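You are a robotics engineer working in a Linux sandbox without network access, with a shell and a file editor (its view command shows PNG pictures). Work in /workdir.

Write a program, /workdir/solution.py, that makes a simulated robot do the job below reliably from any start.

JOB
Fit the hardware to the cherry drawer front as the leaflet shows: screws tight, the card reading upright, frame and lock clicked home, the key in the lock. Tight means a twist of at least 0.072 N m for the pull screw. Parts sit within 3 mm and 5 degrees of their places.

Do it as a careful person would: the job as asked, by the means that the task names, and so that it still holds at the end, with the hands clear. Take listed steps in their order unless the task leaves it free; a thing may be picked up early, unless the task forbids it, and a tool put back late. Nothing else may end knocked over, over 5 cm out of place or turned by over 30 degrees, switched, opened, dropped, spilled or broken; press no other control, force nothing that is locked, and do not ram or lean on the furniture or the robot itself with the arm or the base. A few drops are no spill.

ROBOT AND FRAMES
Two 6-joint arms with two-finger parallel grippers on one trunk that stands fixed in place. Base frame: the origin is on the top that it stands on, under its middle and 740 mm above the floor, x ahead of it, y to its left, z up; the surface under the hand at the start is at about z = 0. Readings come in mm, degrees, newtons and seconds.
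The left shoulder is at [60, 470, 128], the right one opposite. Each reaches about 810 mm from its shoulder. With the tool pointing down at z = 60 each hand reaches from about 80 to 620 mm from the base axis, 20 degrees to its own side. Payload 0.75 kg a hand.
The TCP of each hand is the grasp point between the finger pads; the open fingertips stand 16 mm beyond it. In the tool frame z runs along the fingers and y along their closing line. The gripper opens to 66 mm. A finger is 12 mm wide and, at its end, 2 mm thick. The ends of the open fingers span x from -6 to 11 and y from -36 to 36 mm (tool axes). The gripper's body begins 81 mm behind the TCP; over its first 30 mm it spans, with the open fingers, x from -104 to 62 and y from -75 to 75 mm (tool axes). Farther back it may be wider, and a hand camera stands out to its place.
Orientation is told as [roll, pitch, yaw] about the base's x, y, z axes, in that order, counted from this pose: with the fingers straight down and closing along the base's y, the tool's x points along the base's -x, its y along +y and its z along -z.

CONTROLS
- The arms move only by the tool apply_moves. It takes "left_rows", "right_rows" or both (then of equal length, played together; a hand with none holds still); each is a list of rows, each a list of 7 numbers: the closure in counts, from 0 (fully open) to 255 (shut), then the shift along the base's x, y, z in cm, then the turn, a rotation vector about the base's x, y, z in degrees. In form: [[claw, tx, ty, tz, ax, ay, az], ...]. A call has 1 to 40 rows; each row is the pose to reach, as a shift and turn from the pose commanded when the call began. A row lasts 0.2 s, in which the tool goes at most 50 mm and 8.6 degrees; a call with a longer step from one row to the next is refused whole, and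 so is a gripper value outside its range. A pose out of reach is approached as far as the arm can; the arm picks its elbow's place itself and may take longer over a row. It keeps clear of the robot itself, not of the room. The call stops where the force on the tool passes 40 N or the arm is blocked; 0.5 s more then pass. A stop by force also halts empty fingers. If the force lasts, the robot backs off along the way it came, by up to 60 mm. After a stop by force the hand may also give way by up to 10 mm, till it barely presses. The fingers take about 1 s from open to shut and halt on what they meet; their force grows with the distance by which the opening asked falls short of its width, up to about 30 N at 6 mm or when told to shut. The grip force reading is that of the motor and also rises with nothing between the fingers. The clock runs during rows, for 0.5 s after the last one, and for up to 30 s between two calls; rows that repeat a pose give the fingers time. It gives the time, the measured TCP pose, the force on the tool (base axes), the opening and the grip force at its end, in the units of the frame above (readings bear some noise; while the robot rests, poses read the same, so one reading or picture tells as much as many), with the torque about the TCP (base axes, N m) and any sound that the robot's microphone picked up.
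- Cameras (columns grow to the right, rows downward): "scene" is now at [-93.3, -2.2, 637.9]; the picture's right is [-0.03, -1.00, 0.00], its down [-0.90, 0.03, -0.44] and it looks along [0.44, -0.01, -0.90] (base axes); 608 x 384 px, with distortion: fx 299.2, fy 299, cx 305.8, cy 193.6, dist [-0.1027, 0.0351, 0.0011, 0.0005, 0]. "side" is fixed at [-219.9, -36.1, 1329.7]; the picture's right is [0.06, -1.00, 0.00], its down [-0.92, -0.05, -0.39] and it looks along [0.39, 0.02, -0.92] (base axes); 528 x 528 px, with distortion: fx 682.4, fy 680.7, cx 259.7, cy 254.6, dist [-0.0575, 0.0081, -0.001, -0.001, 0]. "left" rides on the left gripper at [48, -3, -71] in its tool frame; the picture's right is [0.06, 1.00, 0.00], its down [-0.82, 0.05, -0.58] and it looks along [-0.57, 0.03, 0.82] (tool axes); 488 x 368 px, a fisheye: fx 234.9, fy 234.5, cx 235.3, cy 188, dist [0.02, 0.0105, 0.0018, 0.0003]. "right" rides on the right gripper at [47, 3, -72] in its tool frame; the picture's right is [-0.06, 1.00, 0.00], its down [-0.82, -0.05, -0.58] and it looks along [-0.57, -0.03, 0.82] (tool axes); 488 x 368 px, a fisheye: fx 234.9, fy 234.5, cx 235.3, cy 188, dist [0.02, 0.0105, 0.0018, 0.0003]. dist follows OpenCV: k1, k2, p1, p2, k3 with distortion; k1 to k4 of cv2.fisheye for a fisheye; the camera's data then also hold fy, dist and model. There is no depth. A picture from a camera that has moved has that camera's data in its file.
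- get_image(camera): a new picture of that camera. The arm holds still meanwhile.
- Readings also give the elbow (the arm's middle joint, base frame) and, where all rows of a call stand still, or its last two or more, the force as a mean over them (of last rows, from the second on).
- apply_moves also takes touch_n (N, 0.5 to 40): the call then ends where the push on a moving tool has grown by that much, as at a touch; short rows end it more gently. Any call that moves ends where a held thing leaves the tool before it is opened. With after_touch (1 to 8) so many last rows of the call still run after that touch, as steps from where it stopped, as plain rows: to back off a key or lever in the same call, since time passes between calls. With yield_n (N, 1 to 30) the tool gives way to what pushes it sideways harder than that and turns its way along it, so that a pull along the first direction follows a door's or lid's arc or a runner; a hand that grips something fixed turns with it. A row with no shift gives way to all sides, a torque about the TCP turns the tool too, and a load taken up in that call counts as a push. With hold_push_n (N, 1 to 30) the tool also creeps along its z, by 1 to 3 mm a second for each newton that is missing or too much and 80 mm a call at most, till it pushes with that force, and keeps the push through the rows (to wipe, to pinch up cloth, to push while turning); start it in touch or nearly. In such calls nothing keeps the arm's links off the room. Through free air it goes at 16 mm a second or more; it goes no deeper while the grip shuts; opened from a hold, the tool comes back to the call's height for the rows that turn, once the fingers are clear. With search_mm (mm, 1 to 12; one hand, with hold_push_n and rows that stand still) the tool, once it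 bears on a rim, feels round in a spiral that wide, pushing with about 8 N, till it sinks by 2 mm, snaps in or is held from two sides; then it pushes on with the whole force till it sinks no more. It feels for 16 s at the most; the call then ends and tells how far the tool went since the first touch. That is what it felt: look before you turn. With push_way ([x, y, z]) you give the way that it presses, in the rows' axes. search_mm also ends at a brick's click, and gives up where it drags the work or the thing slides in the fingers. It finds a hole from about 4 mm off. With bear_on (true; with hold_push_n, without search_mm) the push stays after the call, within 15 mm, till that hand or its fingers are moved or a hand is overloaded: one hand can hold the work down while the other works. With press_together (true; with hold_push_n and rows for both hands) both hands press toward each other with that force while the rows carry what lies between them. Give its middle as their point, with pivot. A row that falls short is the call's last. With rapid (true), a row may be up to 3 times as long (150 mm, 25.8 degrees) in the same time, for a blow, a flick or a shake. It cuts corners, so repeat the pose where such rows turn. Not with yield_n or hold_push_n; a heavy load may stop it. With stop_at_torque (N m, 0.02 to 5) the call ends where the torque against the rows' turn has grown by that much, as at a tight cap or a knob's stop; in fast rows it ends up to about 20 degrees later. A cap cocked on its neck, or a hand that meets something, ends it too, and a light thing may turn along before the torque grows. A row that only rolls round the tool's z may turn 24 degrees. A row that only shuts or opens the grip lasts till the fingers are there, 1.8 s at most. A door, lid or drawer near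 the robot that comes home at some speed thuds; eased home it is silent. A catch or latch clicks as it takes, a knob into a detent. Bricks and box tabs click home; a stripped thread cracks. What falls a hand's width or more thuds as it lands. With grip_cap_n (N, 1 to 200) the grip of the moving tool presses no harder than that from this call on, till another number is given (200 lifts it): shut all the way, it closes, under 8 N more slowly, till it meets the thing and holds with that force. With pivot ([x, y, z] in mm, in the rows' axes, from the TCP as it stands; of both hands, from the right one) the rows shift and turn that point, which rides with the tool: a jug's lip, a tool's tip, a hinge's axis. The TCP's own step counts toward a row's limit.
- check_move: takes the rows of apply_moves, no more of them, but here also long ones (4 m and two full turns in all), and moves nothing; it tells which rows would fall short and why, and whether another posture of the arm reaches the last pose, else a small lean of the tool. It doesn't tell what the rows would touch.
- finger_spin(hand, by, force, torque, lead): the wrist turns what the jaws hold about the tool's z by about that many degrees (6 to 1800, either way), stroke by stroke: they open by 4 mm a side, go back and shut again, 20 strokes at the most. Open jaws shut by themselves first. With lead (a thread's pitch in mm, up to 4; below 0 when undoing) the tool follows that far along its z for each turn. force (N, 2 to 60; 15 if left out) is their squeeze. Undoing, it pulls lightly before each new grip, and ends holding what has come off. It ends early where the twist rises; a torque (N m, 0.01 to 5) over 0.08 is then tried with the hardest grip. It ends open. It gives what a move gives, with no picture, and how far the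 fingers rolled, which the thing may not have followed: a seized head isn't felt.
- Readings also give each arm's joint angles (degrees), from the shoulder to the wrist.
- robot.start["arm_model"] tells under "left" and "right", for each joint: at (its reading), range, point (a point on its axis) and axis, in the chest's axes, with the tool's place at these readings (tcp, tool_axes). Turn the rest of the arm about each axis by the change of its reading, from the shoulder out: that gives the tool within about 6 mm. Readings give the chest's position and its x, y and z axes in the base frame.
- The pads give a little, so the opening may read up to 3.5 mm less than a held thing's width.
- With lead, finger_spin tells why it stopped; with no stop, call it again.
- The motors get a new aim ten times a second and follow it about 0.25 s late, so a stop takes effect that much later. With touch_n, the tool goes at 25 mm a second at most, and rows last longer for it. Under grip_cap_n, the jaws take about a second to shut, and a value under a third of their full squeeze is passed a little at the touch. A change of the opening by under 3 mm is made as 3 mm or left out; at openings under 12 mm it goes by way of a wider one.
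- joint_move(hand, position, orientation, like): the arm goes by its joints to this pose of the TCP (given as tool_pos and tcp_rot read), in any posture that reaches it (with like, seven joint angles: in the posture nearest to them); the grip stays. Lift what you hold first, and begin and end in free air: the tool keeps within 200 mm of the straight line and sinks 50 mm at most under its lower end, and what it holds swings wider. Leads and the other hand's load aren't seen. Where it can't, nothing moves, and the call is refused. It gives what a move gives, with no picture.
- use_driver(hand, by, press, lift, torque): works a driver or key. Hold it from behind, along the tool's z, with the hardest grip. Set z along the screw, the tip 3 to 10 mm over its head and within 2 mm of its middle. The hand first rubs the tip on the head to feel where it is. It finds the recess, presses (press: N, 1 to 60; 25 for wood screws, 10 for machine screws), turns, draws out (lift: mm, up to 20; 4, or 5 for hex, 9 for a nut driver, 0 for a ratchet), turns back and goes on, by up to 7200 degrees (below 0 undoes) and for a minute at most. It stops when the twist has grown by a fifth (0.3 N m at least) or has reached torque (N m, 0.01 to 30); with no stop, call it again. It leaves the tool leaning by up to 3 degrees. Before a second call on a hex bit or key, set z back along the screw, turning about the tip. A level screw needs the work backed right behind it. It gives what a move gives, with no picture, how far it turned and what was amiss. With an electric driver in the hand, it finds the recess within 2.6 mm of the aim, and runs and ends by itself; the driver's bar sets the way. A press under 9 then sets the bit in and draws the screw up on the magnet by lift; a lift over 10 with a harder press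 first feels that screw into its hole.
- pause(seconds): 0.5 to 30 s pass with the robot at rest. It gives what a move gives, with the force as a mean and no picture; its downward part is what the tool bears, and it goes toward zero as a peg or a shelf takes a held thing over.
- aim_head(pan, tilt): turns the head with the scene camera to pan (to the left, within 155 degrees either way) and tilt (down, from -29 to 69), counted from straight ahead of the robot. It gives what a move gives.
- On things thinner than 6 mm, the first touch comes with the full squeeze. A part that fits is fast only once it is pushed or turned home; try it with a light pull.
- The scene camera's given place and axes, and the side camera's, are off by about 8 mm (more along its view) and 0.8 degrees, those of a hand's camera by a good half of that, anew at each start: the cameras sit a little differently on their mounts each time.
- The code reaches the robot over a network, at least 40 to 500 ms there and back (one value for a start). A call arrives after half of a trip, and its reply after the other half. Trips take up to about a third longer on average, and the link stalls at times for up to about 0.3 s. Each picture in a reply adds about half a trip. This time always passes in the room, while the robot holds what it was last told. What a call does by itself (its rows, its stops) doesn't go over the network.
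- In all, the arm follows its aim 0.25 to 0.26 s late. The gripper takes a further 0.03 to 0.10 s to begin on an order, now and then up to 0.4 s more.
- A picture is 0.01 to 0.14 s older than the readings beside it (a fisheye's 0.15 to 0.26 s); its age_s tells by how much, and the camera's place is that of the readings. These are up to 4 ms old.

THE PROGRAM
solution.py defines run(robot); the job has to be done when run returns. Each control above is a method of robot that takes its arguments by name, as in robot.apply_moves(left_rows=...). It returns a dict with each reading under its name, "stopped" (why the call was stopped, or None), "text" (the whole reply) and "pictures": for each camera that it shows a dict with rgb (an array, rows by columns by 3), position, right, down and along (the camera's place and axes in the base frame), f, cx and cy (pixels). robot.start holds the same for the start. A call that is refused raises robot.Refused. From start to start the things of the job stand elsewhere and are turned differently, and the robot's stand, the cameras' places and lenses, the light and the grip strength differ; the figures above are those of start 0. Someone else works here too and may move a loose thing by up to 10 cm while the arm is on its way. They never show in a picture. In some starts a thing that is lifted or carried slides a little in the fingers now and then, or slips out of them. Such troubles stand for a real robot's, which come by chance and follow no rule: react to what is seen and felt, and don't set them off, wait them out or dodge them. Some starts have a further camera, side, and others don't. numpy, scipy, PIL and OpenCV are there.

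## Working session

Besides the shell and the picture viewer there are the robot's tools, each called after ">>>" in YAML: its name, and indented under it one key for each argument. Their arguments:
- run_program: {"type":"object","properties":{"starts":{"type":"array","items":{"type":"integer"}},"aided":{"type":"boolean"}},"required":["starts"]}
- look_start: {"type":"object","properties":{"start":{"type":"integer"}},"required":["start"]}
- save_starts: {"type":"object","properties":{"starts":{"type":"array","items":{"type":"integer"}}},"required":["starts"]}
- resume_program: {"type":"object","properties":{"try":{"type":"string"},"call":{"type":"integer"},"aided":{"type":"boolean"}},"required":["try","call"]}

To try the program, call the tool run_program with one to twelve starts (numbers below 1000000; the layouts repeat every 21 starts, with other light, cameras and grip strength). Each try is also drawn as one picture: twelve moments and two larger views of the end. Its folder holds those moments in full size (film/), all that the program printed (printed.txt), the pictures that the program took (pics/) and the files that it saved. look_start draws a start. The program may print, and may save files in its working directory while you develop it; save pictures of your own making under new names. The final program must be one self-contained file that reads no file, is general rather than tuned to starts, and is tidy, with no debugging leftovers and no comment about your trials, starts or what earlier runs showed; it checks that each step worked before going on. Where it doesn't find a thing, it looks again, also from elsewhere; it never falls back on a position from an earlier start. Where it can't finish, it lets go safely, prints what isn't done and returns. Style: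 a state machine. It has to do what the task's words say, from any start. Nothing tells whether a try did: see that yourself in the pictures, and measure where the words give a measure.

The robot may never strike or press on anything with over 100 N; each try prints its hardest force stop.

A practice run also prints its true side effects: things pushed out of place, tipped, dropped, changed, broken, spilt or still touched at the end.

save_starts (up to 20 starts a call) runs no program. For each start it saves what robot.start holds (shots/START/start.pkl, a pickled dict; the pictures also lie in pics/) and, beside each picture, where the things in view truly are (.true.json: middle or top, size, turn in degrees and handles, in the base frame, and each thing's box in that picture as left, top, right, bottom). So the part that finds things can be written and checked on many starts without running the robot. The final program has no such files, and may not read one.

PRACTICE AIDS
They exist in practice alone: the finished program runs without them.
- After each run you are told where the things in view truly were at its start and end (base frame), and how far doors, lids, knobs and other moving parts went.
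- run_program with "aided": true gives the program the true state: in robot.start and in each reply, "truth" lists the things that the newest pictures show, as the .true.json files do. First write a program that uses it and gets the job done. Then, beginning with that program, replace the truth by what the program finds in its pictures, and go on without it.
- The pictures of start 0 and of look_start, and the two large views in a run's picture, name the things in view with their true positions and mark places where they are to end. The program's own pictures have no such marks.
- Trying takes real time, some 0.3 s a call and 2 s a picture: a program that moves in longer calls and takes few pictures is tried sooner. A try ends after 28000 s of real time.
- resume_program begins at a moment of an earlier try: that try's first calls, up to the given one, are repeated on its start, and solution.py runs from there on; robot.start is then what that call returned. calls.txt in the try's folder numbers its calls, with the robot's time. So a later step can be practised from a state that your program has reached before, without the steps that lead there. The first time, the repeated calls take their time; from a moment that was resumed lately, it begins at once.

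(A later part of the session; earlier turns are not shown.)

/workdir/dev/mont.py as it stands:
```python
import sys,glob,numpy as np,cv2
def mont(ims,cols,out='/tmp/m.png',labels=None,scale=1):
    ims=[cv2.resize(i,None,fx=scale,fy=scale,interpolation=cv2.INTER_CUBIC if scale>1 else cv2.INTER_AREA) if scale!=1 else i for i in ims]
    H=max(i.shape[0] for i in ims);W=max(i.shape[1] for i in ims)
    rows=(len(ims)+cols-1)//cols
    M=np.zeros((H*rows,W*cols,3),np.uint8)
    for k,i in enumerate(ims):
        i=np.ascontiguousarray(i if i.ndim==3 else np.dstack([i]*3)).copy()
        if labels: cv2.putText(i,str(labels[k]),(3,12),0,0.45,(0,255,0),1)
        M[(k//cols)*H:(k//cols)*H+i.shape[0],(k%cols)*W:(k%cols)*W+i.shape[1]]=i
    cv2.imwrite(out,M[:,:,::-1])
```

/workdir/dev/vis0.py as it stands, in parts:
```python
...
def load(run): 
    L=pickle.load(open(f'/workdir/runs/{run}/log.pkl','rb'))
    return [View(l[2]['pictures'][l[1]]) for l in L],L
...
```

>>> run_program:
  starts: [0]
  aided: true

```text
start 0: the program ran to its end; ended at 85 s after 63 calls; force stops 0; side effects: none; picture: runs/010_start0/film.png
truly, at the start (base frame, mm): cherry drawer front middle [232.0, -15.0, 10.0], turned -83.0 degrees; pull backplate middle [387.0, 289.0, 26.0], turned -88.0 degrees; drawer pull middle [503.0, 293.0, 31.0], turned -88.0 degrees; label card middle [183.0, -358.0, 31.0], turned -52.0 degrees; lock ring middle [328.0, 288.0, 26.0], turned -88.0 degrees; drawer key middle [331.0, 228.0, 25.0], turned -88.0 degrees; pull screw middle [234.0, -257.0, 32.0], turned -78.0 degrees; pull screw middle [273.0, -249.0, 32.0], turned -78.0 degrees; card frame middle [448.0, 291.0, 16.0], turned -88.0 degrees; drawer lock middle [326.0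, 348.0, 16.0], turned -88.0 degrees; hardware board middle [413.0, 290.0, 14.0], turned -88.0 degrees; electric cross screwdriver middle [382.0, -285.0, 159.0], turned -99.0 degrees; way bar (green end pushed in: it drives in; red: o middle [377.0, -284.0, 108.0], slid to 5.0 (shut -5.0, open 5.0); electric cross screwdriver shaft middle [383.0, -285.0, 55.0], turned to -0.0 degrees (shut 0.0, open 360.0); screw block middle [253.0, -253.0, 15.0], turned -78.0 degrees; cross screwdriver middle [370.0, -367.0, 101.0], turned -99.0 degrees
truly, at the end (base frame, mm): cherry drawer front middle [232.0, -15.0, 10.0], turned -83.0 degrees; pull backplate middle [387.0, 289.0, 26.0], turned -88.0 degrees; drawer pull middle [503.0, 293.0, 31.0], turned -88.0 degrees; label card middle [183.0, -358.0, 31.0], turned -52.0 degrees; lock ring middle [328.0, 288.0, 26.0], turned -88.0 degrees; drawer key middle [331.0, 228.0, 25.0], turned -88.0 degrees; pull screw middle [234.0, -257.0, 32.0], turned -78.0 degrees; pull screw middle [273.0, -249.0, 32.0], turned -78.0 degrees; card frame middle [448.0, 291.0, 16.0], turned -88.0 degrees; drawer lock middle [326.0, 348.0, 16.0], turned -88.0 degrees; electric cross screwdriver middle [382.0, -285.0, 159.0], turned -99.0 degrees; way bar (green end pushed in: it drives in; red: o middle [377.0, -284.0, 108.0], slid to 5.0 (shut -5.0, open 5.0); cross screwdriver middle [370.0, -367.0, 101.0], turned -99.0 degrees; tool block middle [376.0, -327.0, 35.0], turned -99.0 degrees; hardware board middle [413.0, 290.0, 14.0], turned -88.0 degrees; screw block middle [253.0, -253.0, 15.0], turned -78.0 degrees
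truly, parts that move: way bar (green end pushed in: it drives in; red: o slides from -5 (shut) to 5 (open) mm: 5 at the start, 5 to 5 on the way, 5 at the end; electric cross screwdriver shaft turns from 0 (shut) to 360 (open) degrees: -0 at the start, -0 to -0 on the way, -0 at the end
right [240, -470, 290] [238.9, -469.3, 289.3] [0.5, 0.4, 0.0] [-0.3, -32.3, 0.0, 107.7, 0.5, 105.0, -0.2] None
left [240, 470, 290] [238.7, 470.6, 289.4] [-0.2, 0.3, 0.1] [-0.4, -32.4, 0.0, 107.7, 0.2, 105.0, -0.3] None
right [200, -250, 200] [200.0, -250.3, 199.8] [0.0, -0.1, 0.2] [57.6, -18.3, 0.0, 114.5, -0.1, 83.9, 57.4] None
left [220, 100, 200] [219.6, 99.7, 200.9] [-0.1, -0.3, -90.1] [66.6, 8.4, 0.0, 84.6, 0.2, 86.8, -23.5] None
left [220, 60, 150] [219.9, 59.3, 148.4] [-0.1, -44.7, -89.8] [59.4, -2.1, 0.0, 119.9, 45.9, 29.9, -64.6] None
right [200, -250, 200] [201.8, -247.1, 199.8] [0.3, -0.5, -90.0] [57.9, -17.4, 0.0, 113.7, -0.5, 84.1, 147.9] None
left [250, 150, 200] [250.6, 149.4, 203.2] [0.2, -0.3, -90.4] [59.3, 2.5, 0.0, 91.7, 0.0, 85.5, -31.2] None
right [235, -230, 120] [234.4, -230.1, 119.6] [0.3, 0.3, -90.4] [54.0, -7.9, 0.0, 120.3, 0.0, 67.2, 144.3] None
right [245, -240, 90] [246.0, -239.7, 89.3] [0.0, -0.1, -89.9] [51.1, -5.1, 0.0, 123.6, 0.0, 61.5, 141.0] None
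right [245, -240, 90] [245.2, -241.1, 87.9] [0.3, 0.3, 90.1] [51.0, -5.0, 0.0, 123.8, 0.0, 61.7, -39.1] None
right [200, -330, 110] [199.0, -331.2, 109.9] [0.1, 0.2, 89.9] [45.0, -26.5, 0.0, 138.7, -0.1, 68.0, -44.9] None
right [185, -350, 80] [185.9, -350.1, 79.8] [0.0, -0.6, 128.1] [43.0, -28.6, 0.0, 146.5, 0.6, 62.1, -85.5] None
right [200, -330, 110] [199.4, -330.9, 109.2] [-0.7, 0.3, -0.4] [45.2, -26.0, 0.0, 138.5, -0.3, 68.2, 45.7] None
right [190, -330, 110] [189.0, -329.9, 109.6] [0.0, -0.3, -52.1] [47.7, -27.9, 0.0, 139.8, -0.3, 68.2, 99.9] None
right [183, -358, 65] [183.4, -359.1, 67.0] [0.0, 0.1, -51.9] [41.9, -28.8, 0.0, 149.5, 0.1, 59.3, 93.7] None
right [200, -330, 150] [199.2, -329.9, 149.9] [0.0, 0.1, 0.2] [45.1, -29.1, 0.0, 132.5, 0.1, 76.7, 44.8] None
right [250, -250, 290] [250.6, -249.1, 290.3] [-0.1, -0.1, 0.0] [49.3, -11.7, 0.0, 90.9, -0.1, 100.9, 49.2] None
right [340, -285, 280] [342.1, -284.3, 280.3] [0.1, 0.0, -9.2] [33.3, -3.4, 0.0, 84.0, 0.1, 99.4, 42.5] None
right [382, -285, 270] [383.6, -284.5, 270.4] [0.3, -0.2, -8.8] [29.8, 3.0, 0.0, 78.2, 0.1, 98.4, 38.5] None
right [382, -265, 290] [385.0, -263.5, 288.6] [-0.2, -0.6, -99.2] [32.6, 6.9, 0.0, 69.7, -0.3, 103.9, 131.6] None
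right [382, -285, 265] [380.9, -286.4, 262.8] [-0.2, -0.1, -98.8] [29.8, 2.6, 0.0, 80.3, 0.0, 97.4, 128.5] None
right [382, -285, 290] [386.8, -281.8, 282.6] [1.1, 0.8, 81.2] [29.9, 5.5, 0.0, 72.7, 0.1, 103.2, -51.4] None
```

```bash
cd /workdir/dev; python3 -c "
from vis0 import *
import glob
V,L=load(sorted(glob.glob('../runs/*_start0'))[-1].split('/')[-1])
g=lambda im:(255*(im/255.)**.7).astype(np.uint8)
ims=[g(v.rgb) for v in V]
ims[0]=cv2.resize(ims[0],(488,308));ims[1]=cv2.resize(ims[1],(488,308))
k=[0,2,3,5,6,8,10,11,12,13,14,15]
mont([ims[i] for i in k],4,labels=k)
"
```

```text
(no output)
```

View /tmp/m.png

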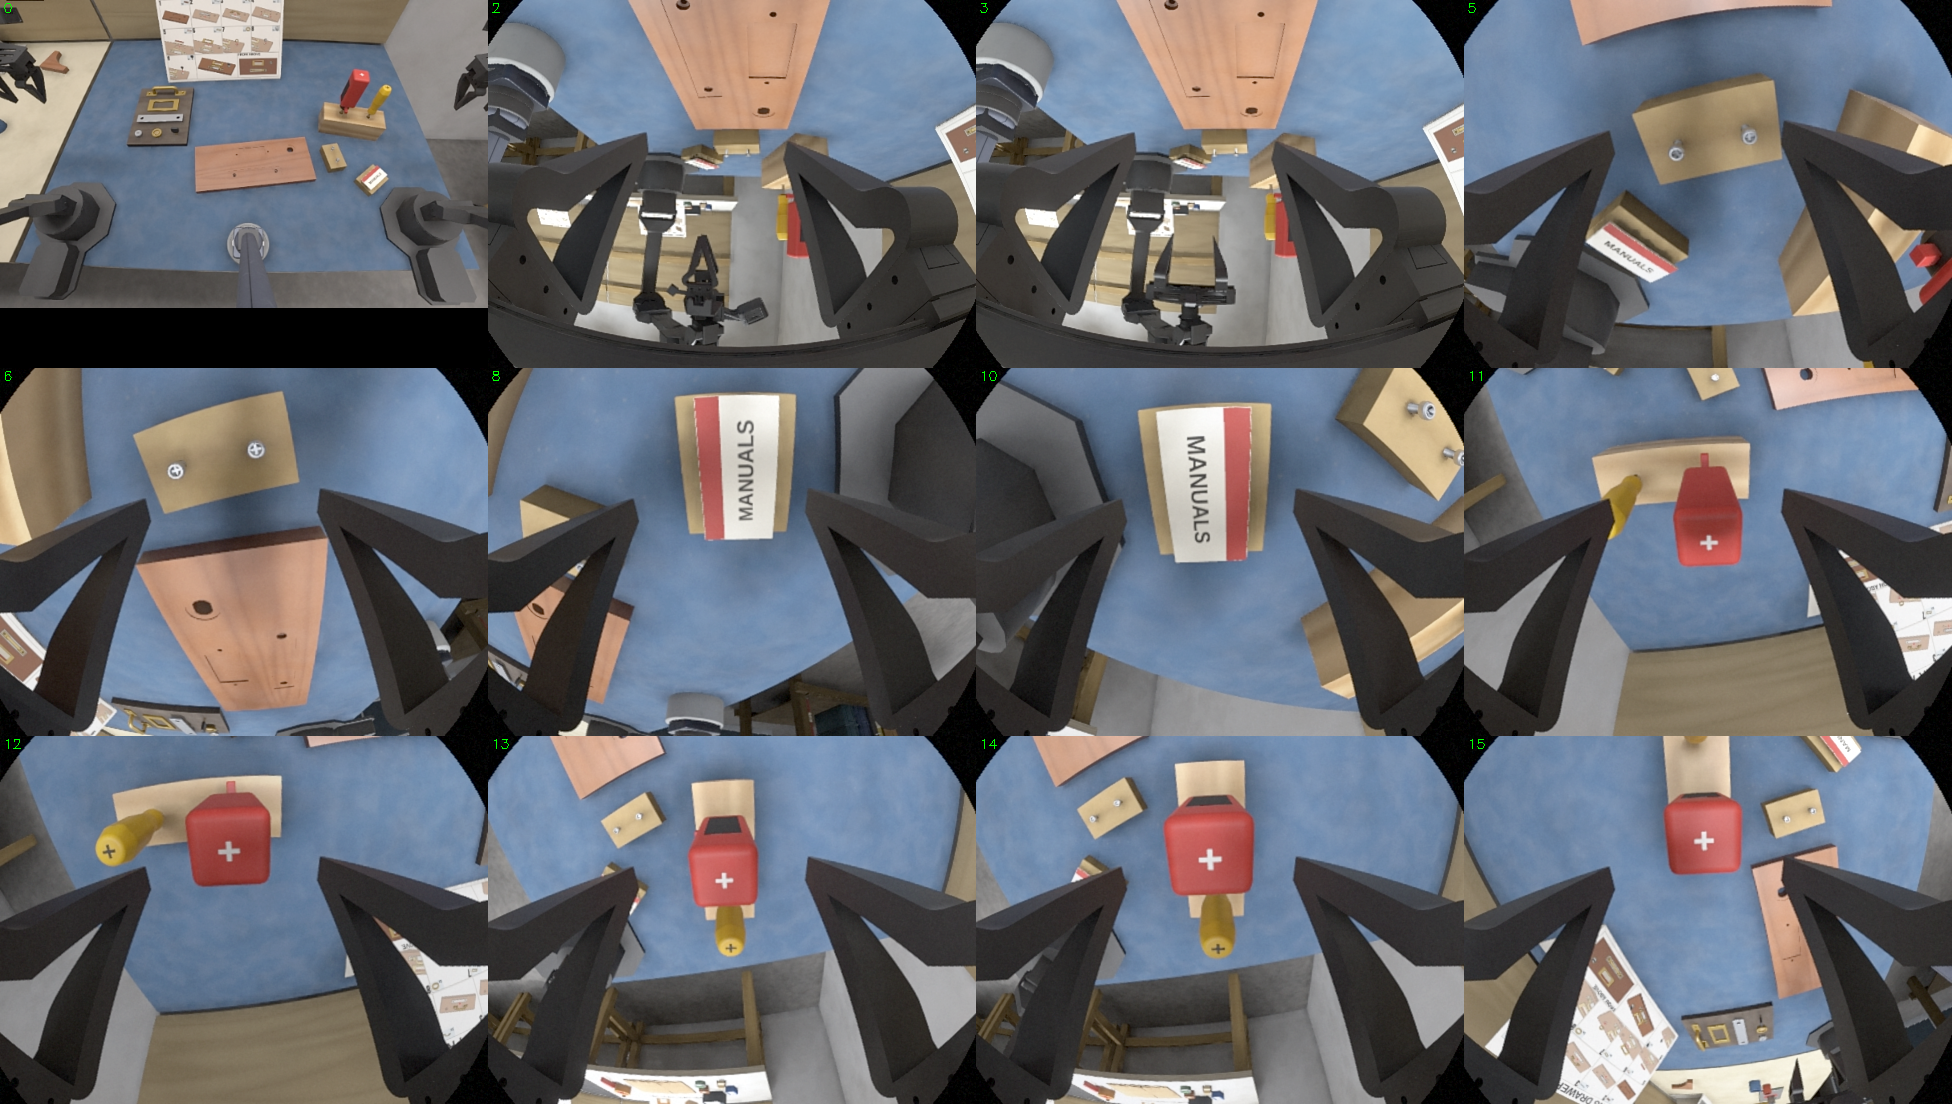

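```bash
cd /workdir; ls; ls dev runs; wc -l dev/*
```

```text
dev
pics
runs
shots
solution.py
start0
dev:
base0.py
fr.py
fr2.py
fr3.py
fr4.py
g1.py
g2.py
g3.py
g4.py
kin.py
mont.py
plot.py
vis0.py

runs:
002_start1
003_start0
004_start0
005_start0
006_start0
006_start7
007_start0
007_start4
008_start0
009_start0
010_start0
   32 dev/base0.py
   27 dev/fr.py
   25 dev/fr2.py
    7 dev/fr3.py
    7 dev/fr4.py
   18 dev/g1.py
   49 dev/g2.py
   12 dev/g3.py
   38 dev/g4.py
   16 dev/kin.py
   11 dev/mont.py
   16 dev/plot.py
  135 dev/vis0.py
  393 total
```

```bash
cd /workdir; cat dev/base0.py dev/kin.py dev/vis0.py
```

```text
import numpy as np, cv2, pickle, math
from scipy.spatial.transform import Rotation as Rot
R0 = np.diag([-1., 1, -1])
def rpy(r,p,y): return Rot.from_euler('xyz',[r,p,y],degrees=True).as_matrix()@R0
class Ex:
    def __init__(s, robot):
        s.r=robot; s.last=robot.start; s.claw={'left':0,'right':0}; s.log=[]
        s.truth={}
        s.upd(robot.start)
    def upd(s,o):
        s.last={**s.last,**o}
        for t in (o.get('truth') or []):
            if isinstance(t,dict): s.truth[t['name']]=t
        return o
    def pose(s,h): return np.array(s.last[h+'_tool_pos']), rpy(*s.last[h+'_tcp_rot'])
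    def rel(s,h,d,rv=(0,0,0),step=30.,astep=7.,hold=1,**kw):
        d=np.array(d,float); rv=np.array(rv,float)
        n=max(1,int(math.ceil(max(np.linalg.norm(d)/step,np.linalg.norm(rv)/astep))))
        rows=[[s.claw[h],*(d*k/n/10),*(rv*k/n)] for k in range(1,n+1)]
        rows+= [rows[-1]]*hold
        rows=[[float(v) for v in r] for r in rows]
        return s.upd(s.r.apply_moves(**{h+'_rows':rows},**kw))
    def goto(s,h,p,R,it=1,**kw):
        for i in range(it):
            p0,Rc=s.pose(h)
            o=s.rel(h,np.array(p)-p0,Rot.from_matrix(R@Rc.T).as_rotvec(degrees=True),**kw)
        return o
    def pic(s,c,tag=''):
        o=s.upd(s.r.get_image(camera=c))
        s.log.append((tag,c,{k:v for k,v in o.items()}, dict(s.last)))
        return o
    def save(s,name='log.pkl'): pickle.dump(s.log,open(name,'wb'))
JO=[0,1,3,4,5,6]
class Kin:
    def __init__(s,m,chest):
        s.at=np.array(m['at'])[JO]; s.pt=np.array(m['point'])[JO]+chest
        s.ax=np.array(m['axis'])[JO]; s.ax/=np.linalg.norm(s.ax,axis=1)[:,None]
        s.tcp=np.array(m['tcp'])+chest
        s.R=Rot.from_matrix(np.array(m['tool_axes']).T).as_matrix()
    def fk(s,q):
        R=np.eye(3); t=np.zeros(3); ax=[];pt=[]
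        for a,p,d in zip(s.ax,s.pt,np.radians(q-s.at)):
            ax.append(R@a); pt.append(R@p+t)
            Rj=Rot.from_rotvec(a*d).as_matrix()
            t=t+R@(p-Rj@p); R=R@Rj
        p=R@s.tcp+t; ax=np.array(ax); pt=np.array(pt)
        J=np.vstack([np.cross(ax,p-pt).T*np.pi/180,ax.T])
        return p,R@s.R,J
import numpy as np, cv2, pickle, sys
sys.path.insert(0,'/workdir/dev')
from mont import mont
from scipy.spatial.transform import Rotation as Rot
from scipy.optimize import least_squares
from scipy.ndimage import map_coordinates
def se3(R=np.eye(3),t=(0,0,0)):
    T=np.eye(4); T[:3,:3]=R; T[:3,3]=t; return T
def planar(x,y,yaw,z=0): return se3(Rot.from_euler('z',yaw,degrees=True).as_matrix(),(x,y,z))
def app(T,P): return np.asarray(P,float)@T[:3,:3].T+T[:3,3]
inv=np.linalg.inv
class View:
    def __init__(s,pic):
        s.rgb=np.asarray(pic['rgb']); s.img=s.rgb.astype(np.float32)
        R=Rot.from_matrix(np.array([pic['right'],pic['down'],pic['along']]).T).as_matrix()
        s.T=se3(R,pic['position']); s.f=np.array([pic['f'],pic.get('fy',pic['f'])]); s.c=np.array([pic['cx'],pic['cy']])
        s.k=np.array(pic['dist']); s.fish=pic.get('model')=='fisheye'
    def proj(s,P):
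        P=np.asarray(P,float); k=s.k
        if s.fish:
            r=np.hypot(P[...,0],P[...,1])+1e-9; th=np.arctan2(r,P[...,2]); t2=th*th
            d=th*(1+t2*(k[0]+t2*(k[1]+t2*(k[2]+t2*k[3]))))/r
            return P[...,:2]*d[...,None]*s.f+s.c
        x=P[...,0]/P[...,2]; y=P[...,1]/P[...,2]; r2=x*x+y*y; g=1+r2*(k[0]+r2*(k[1]+r2*k[4]))
        return np.stack([x*g+2*k[2]*x*y+k[3]*(r2+2*x*x),y*g+k[2]*(r2+2*y*y)+2*k[3]*x*y],-1)*s.f+s.c
    def ray(s,uv):
        uv=np.asarray(uv,float).reshape(-1,1,2); K=np.array([[s.f[0],0,s.c[0]],[0,s.f[1],s.c[1]],[0,0,1]])
        n=(cv2.fisheye.undistortPoints(uv,K,s.k) if s.fish else cv2.undistortPoints(uv,K,s.k)).reshape(-1,2)
        return np.c_[n,np.ones(len(n))]
    def samp(s,uv,img=None):
        img=s.img if img is None else img
        u=uv.reshape(-1,uv.shape[-2],2).astype(np.float32)
        return cv2.remap(img,u[...,0],u[...,1],cv2.INTER_CUBIC).reshape(*uv.shape[:-1],-1)
def ortho(v,Tco,x0,x1,y0,y1,z,res):
    X,Y=np.meshgrid(np.arange(x0,x1,res),np.arange(y1,y0,-res))
    uv=v.proj(app(Tco,np.stack([X,Y,np.full_like(X,z,dtype=float)],-1)))
    return np.clip(v.samp(uv),0,255).astype(np.uint8)
def grid(im,x0,x1,y0,y1,res,step=10):
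    im=im.copy()
    for x in np.arange(np.ceil(x0/step)*step,x1,step):
        u=int(round((x-x0)/res)); im[::6,u]=(0,255,0)
        if x%(2*step)==0: cv2.putText(im,'%d'%x,(u-8,im.shape[0]-3),0,.35,(0,255,0),1)
    for y in np.arange(np.ceil(y0/step)*step,y1,step):
        u=min(int(round((y1-y)/res)),im.shape[0]-1); im[u,::6]=(0,255,0)
        if y%(2*step)==0: cv2.putText(im,'%d'%y,(0,u+3),0,.35,(0,255,0),1)
    return im
def line(a,b,step=4,trim=1.):
    a=np.array(a,float);b=np.array(b,float); L=np.linalg.norm(b-a); n=step if isinstance(step,tuple) else None
    n=n[0] if n else max(2,int(L/step))
    t=np.linspace(trim/L,1-trim/L,n)[:,None]
    return np.c_[a+(b-a)*t,np.tile((b-a)/L,(n,1))]
def rect(cx,cy,w,h,z,nw,nh,trim=1.5):
    c=[(cx-w/2,cy-h/2,z),(cx+w/2,cy-h/2,z),(cx+w/2,cy+h/2,z),(cx-w/2,cy+h/2,z)]
    return np.vstack([line(c[i],c[(i+1)%4],((nw,nh)[i%2],),trim) for i in range(4)])
def circ(cx,cy,r,z,n,a0=0,a1=360):
    a=np.radians(a0+(a1-a0)*(np.arange(n)+.5)/n)
    return np.c_[cx+r*np.cos(a),cy+r*np.sin(a),np.full(n,z),-np.sin(a),np.cos(a),np.zeros(n)]
def finger_mask(v):
    g=cv2.GaussianBlur(v.img,(0,0),1.2); m=(g.max(2)<45).astype(np.uint8)
    m=cv2.morphologyEx(m,cv2.MORPH_OPEN,np.ones((7,7),np.uint8))
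    n,lab=cv2.connectedComponents(m); ids=set(lab[-1])|set(lab[:,0])|set(lab[:,-1]); ids.discard(0)
    m=np.isin(lab,list(ids)).astype(np.uint8)
    return cv2.dilate(m,np.ones((9,9),np.uint8))
def normals(v,T,M):
    P=app(T,M[:,:3]); uv=v.proj(P); t=v.proj(P+.1*M[:,3:6]@T[:3,:3].T)-uv; t/=np.linalg.norm(t,axis=1)[:,None]+1e-9
    return uv,t,np.c_[-t[:,1],t[:,0]]   # normal points outward for a CCW outline seen from above
def search(v,T,M,W,r,mask=None,thr=4):
    """W: per-point colour weights (inside minus outside positive); zero row = any"""
    uv,t,n=normals(v,T,M)
    s=np.arange(-r-1.5,r+1.51,.5)
    pts=uv[:,None]+n[:,None]*s[None,:,None]
    prof=sum(v.samp(pts+t[:,None]*k) for k in(-1,0,1))/3
    g=(prof[:,:-2]-prof[:,2:])
    resp=np.where(np.abs(W).sum(1)[:,None]>0,np.einsum('nsc,nc->ns',g,W),np.linalg.norm(g,axis=2)/1.7)
    ss=s[1:-1]; pk=(resp[:,1:-1]>=resp[:,:-2])&(resp[:,1:-1]>resp[:,2:])
    sc=np.where(pk,resp[:,1:-1]*np.exp(-.5*(ss[1:-1]/r)**2),0); i=sc.argmax(1)+1; k=np.arange(len(M))
    a,b,c=resp[k,i-1],resp[k,i],resp[k,i+1]
    d=ss[i]+.25*(a-c)/np.minimum(a-2*b+c,-1e-6)
    H,Wd=v.img.shape[:2]; e=uv+n*d[:,None]
    ok=(sc.max(1)>thr)&(e[:,0]>3)&(e[:,0]<Wd-4)&(e[:,1]>3)&(e[:,1]<H-4)&(app(T,M[:,:3])[:,2]>5)
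    if mask is not None:
        for q in(e,uv):
            ii=np.clip(q.round().astype(int),0,[Wd-1,H-1]); ok&=mask[ii[:,1],ii[:,0]]==0
    return e,n,ok,b
def bump(T,x,c=np.zeros(3)):
    R=Rot.from_rotvec(x[3:6],degrees=True).as_matrix()
    return T@se3(R,c-R@c+x[:3])
def fitpose(v,T,M,W,rs=(12,8,5,3,2,2),mask=None):
    for r in rs:
        e,n,ok,b=search(v,T,M,W,r,mask)
        f=lambda x:np.r_[((v.proj(app(bump(T,x),M[ok,:3]))-e[ok])*n[ok]).sum(1),x*.02]
        o=least_squares(f,np.zeros(6),loss='cauchy',f_scale=max(r/6,.3)); T=bump(T,o.x)
    return T,ok,o.fun[:-6]
def overlay(v,T,M,ok=None,sc=2):
    im=cv2.resize(v.rgb,None,fx=sc,fy=sc,interpolation=cv2.INTER_CUBIC)
    uv=(v.proj(app(T,M[:,:3]))+.5)*sc-.5
    for i,p in enumerate(uv):
        if 0<=p[0]<im.shape[1]-1 and 0<=p[1]<im.shape[0]-1: cv2.circle(im,(int(round(p[0])),int(round(p[1]))),1 if sc>1 else 0,(0,255,0) if ok is None or ok[i] else (255,0,255),-1)
    return im
def load(run): 
    L=pickle.load(open(f'/workdir/runs/{run}/log.pkl','rb'))
    return [View(l[2]['pictures'][l[1]]) for l in L],L
def bundle(views,Ts,model,par,free,rs=(3,2,1.5,1.5),masks=None,verbose=True):
    """model(par, cam_pos_in_obj)->list of (name,M,W)"""
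    masks=masks or [finger_mask(v) for v in views]; Ts=list(Ts); par=dict(par)
    def build(p,T):
        G=model(p,inv(T)[:3,3]); return np.vstack([g[1] for g in G]),np.vstack([np.tile(g[2],(len(g[1]),1)) for g in G]),np.concatenate([[g[0]]*len(g[1]) for g in G])
    for r in rs:
        obs=[]
        for v,T,m in zip(views,Ts,masks):
            M,W,nm=build(par,T); e,n,ok,b=search(v,T,M[:,:6],W,r,m)
            if M.shape[1]>6: ok&=M[:,6]>0
            obs.append((e,n,ok,nm))
        def f(x):
            p={**par,**{k:par[k]+d for k,d in zip(free,x)}}; out=[]
            for i,(v,T,(e,n,ok,nm)) in enumerate(zip(views,Ts,obs)):
                M=build(p,T)[0]; out.append(((v.proj(app(bump(T,x[len(free)+6*i:][:6]),M[ok,:3]))-e[ok])*n[ok]).sum(1))
            return np.r_[np.concatenate(out),x*.02]
        o=least_squares(f,np.zeros(len(free)+6*len(views)),loss='cauchy',f_scale=.3,max_nfev=12)
        par.update({k:par[k]+d for k,d in zip(free,o.x)}); Ts=[bump(T,o.x[len(free)+6*i:][:6]) for i,T in enumerate(Ts)]
    sd=np.sqrt(np.diag(np.linalg.inv(o.jac.T@o.jac)))*.2
    if verbose:
        print(', '.join('%s %.2f±%.2f'%(k,par[k],s) for k,s in zip(free,sd)))
        names=np.concatenate([nm[ok] for e,n,ok,nm in obs]); res=o.fun[:len(names)]
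        print('  '.join('%s n%d %.2f/%.2f'%(k,(names==k).sum(),np.median(res[names==k]),1.48*np.median(np.abs(res[names==k]))) for k in dict.fromkeys(names)))
    return par,Ts,[(build(par,T)[0],ob[2]) for T,ob in zip(Ts,obs)]
def facing(M,cam,sign=1):
    """append a flag: the outward (sign=1) wall under this edge faces the camera"""
    out=np.c_[M[:,4],-M[:,3]]*sign
    return np.c_[M,((cam[:2]-M[:,:2])*out).sum(1)>0]
def allv(M): return np.c_[M,np.ones(len(M))]
def away(M,cam,sign=1):
    M=facing(M,cam,sign); M[:,6]=1-M[:,6]; return M
def camerr(v,Tobj,T):
    Tc=Tobj@inv(T); return (Tc[:3,3]-v.T[:3,3]).round(1),Rot.from_matrix(Tc[:3,:3]@v.T[:3,:3].T).as_rotvec(degrees=True).round(2)
```

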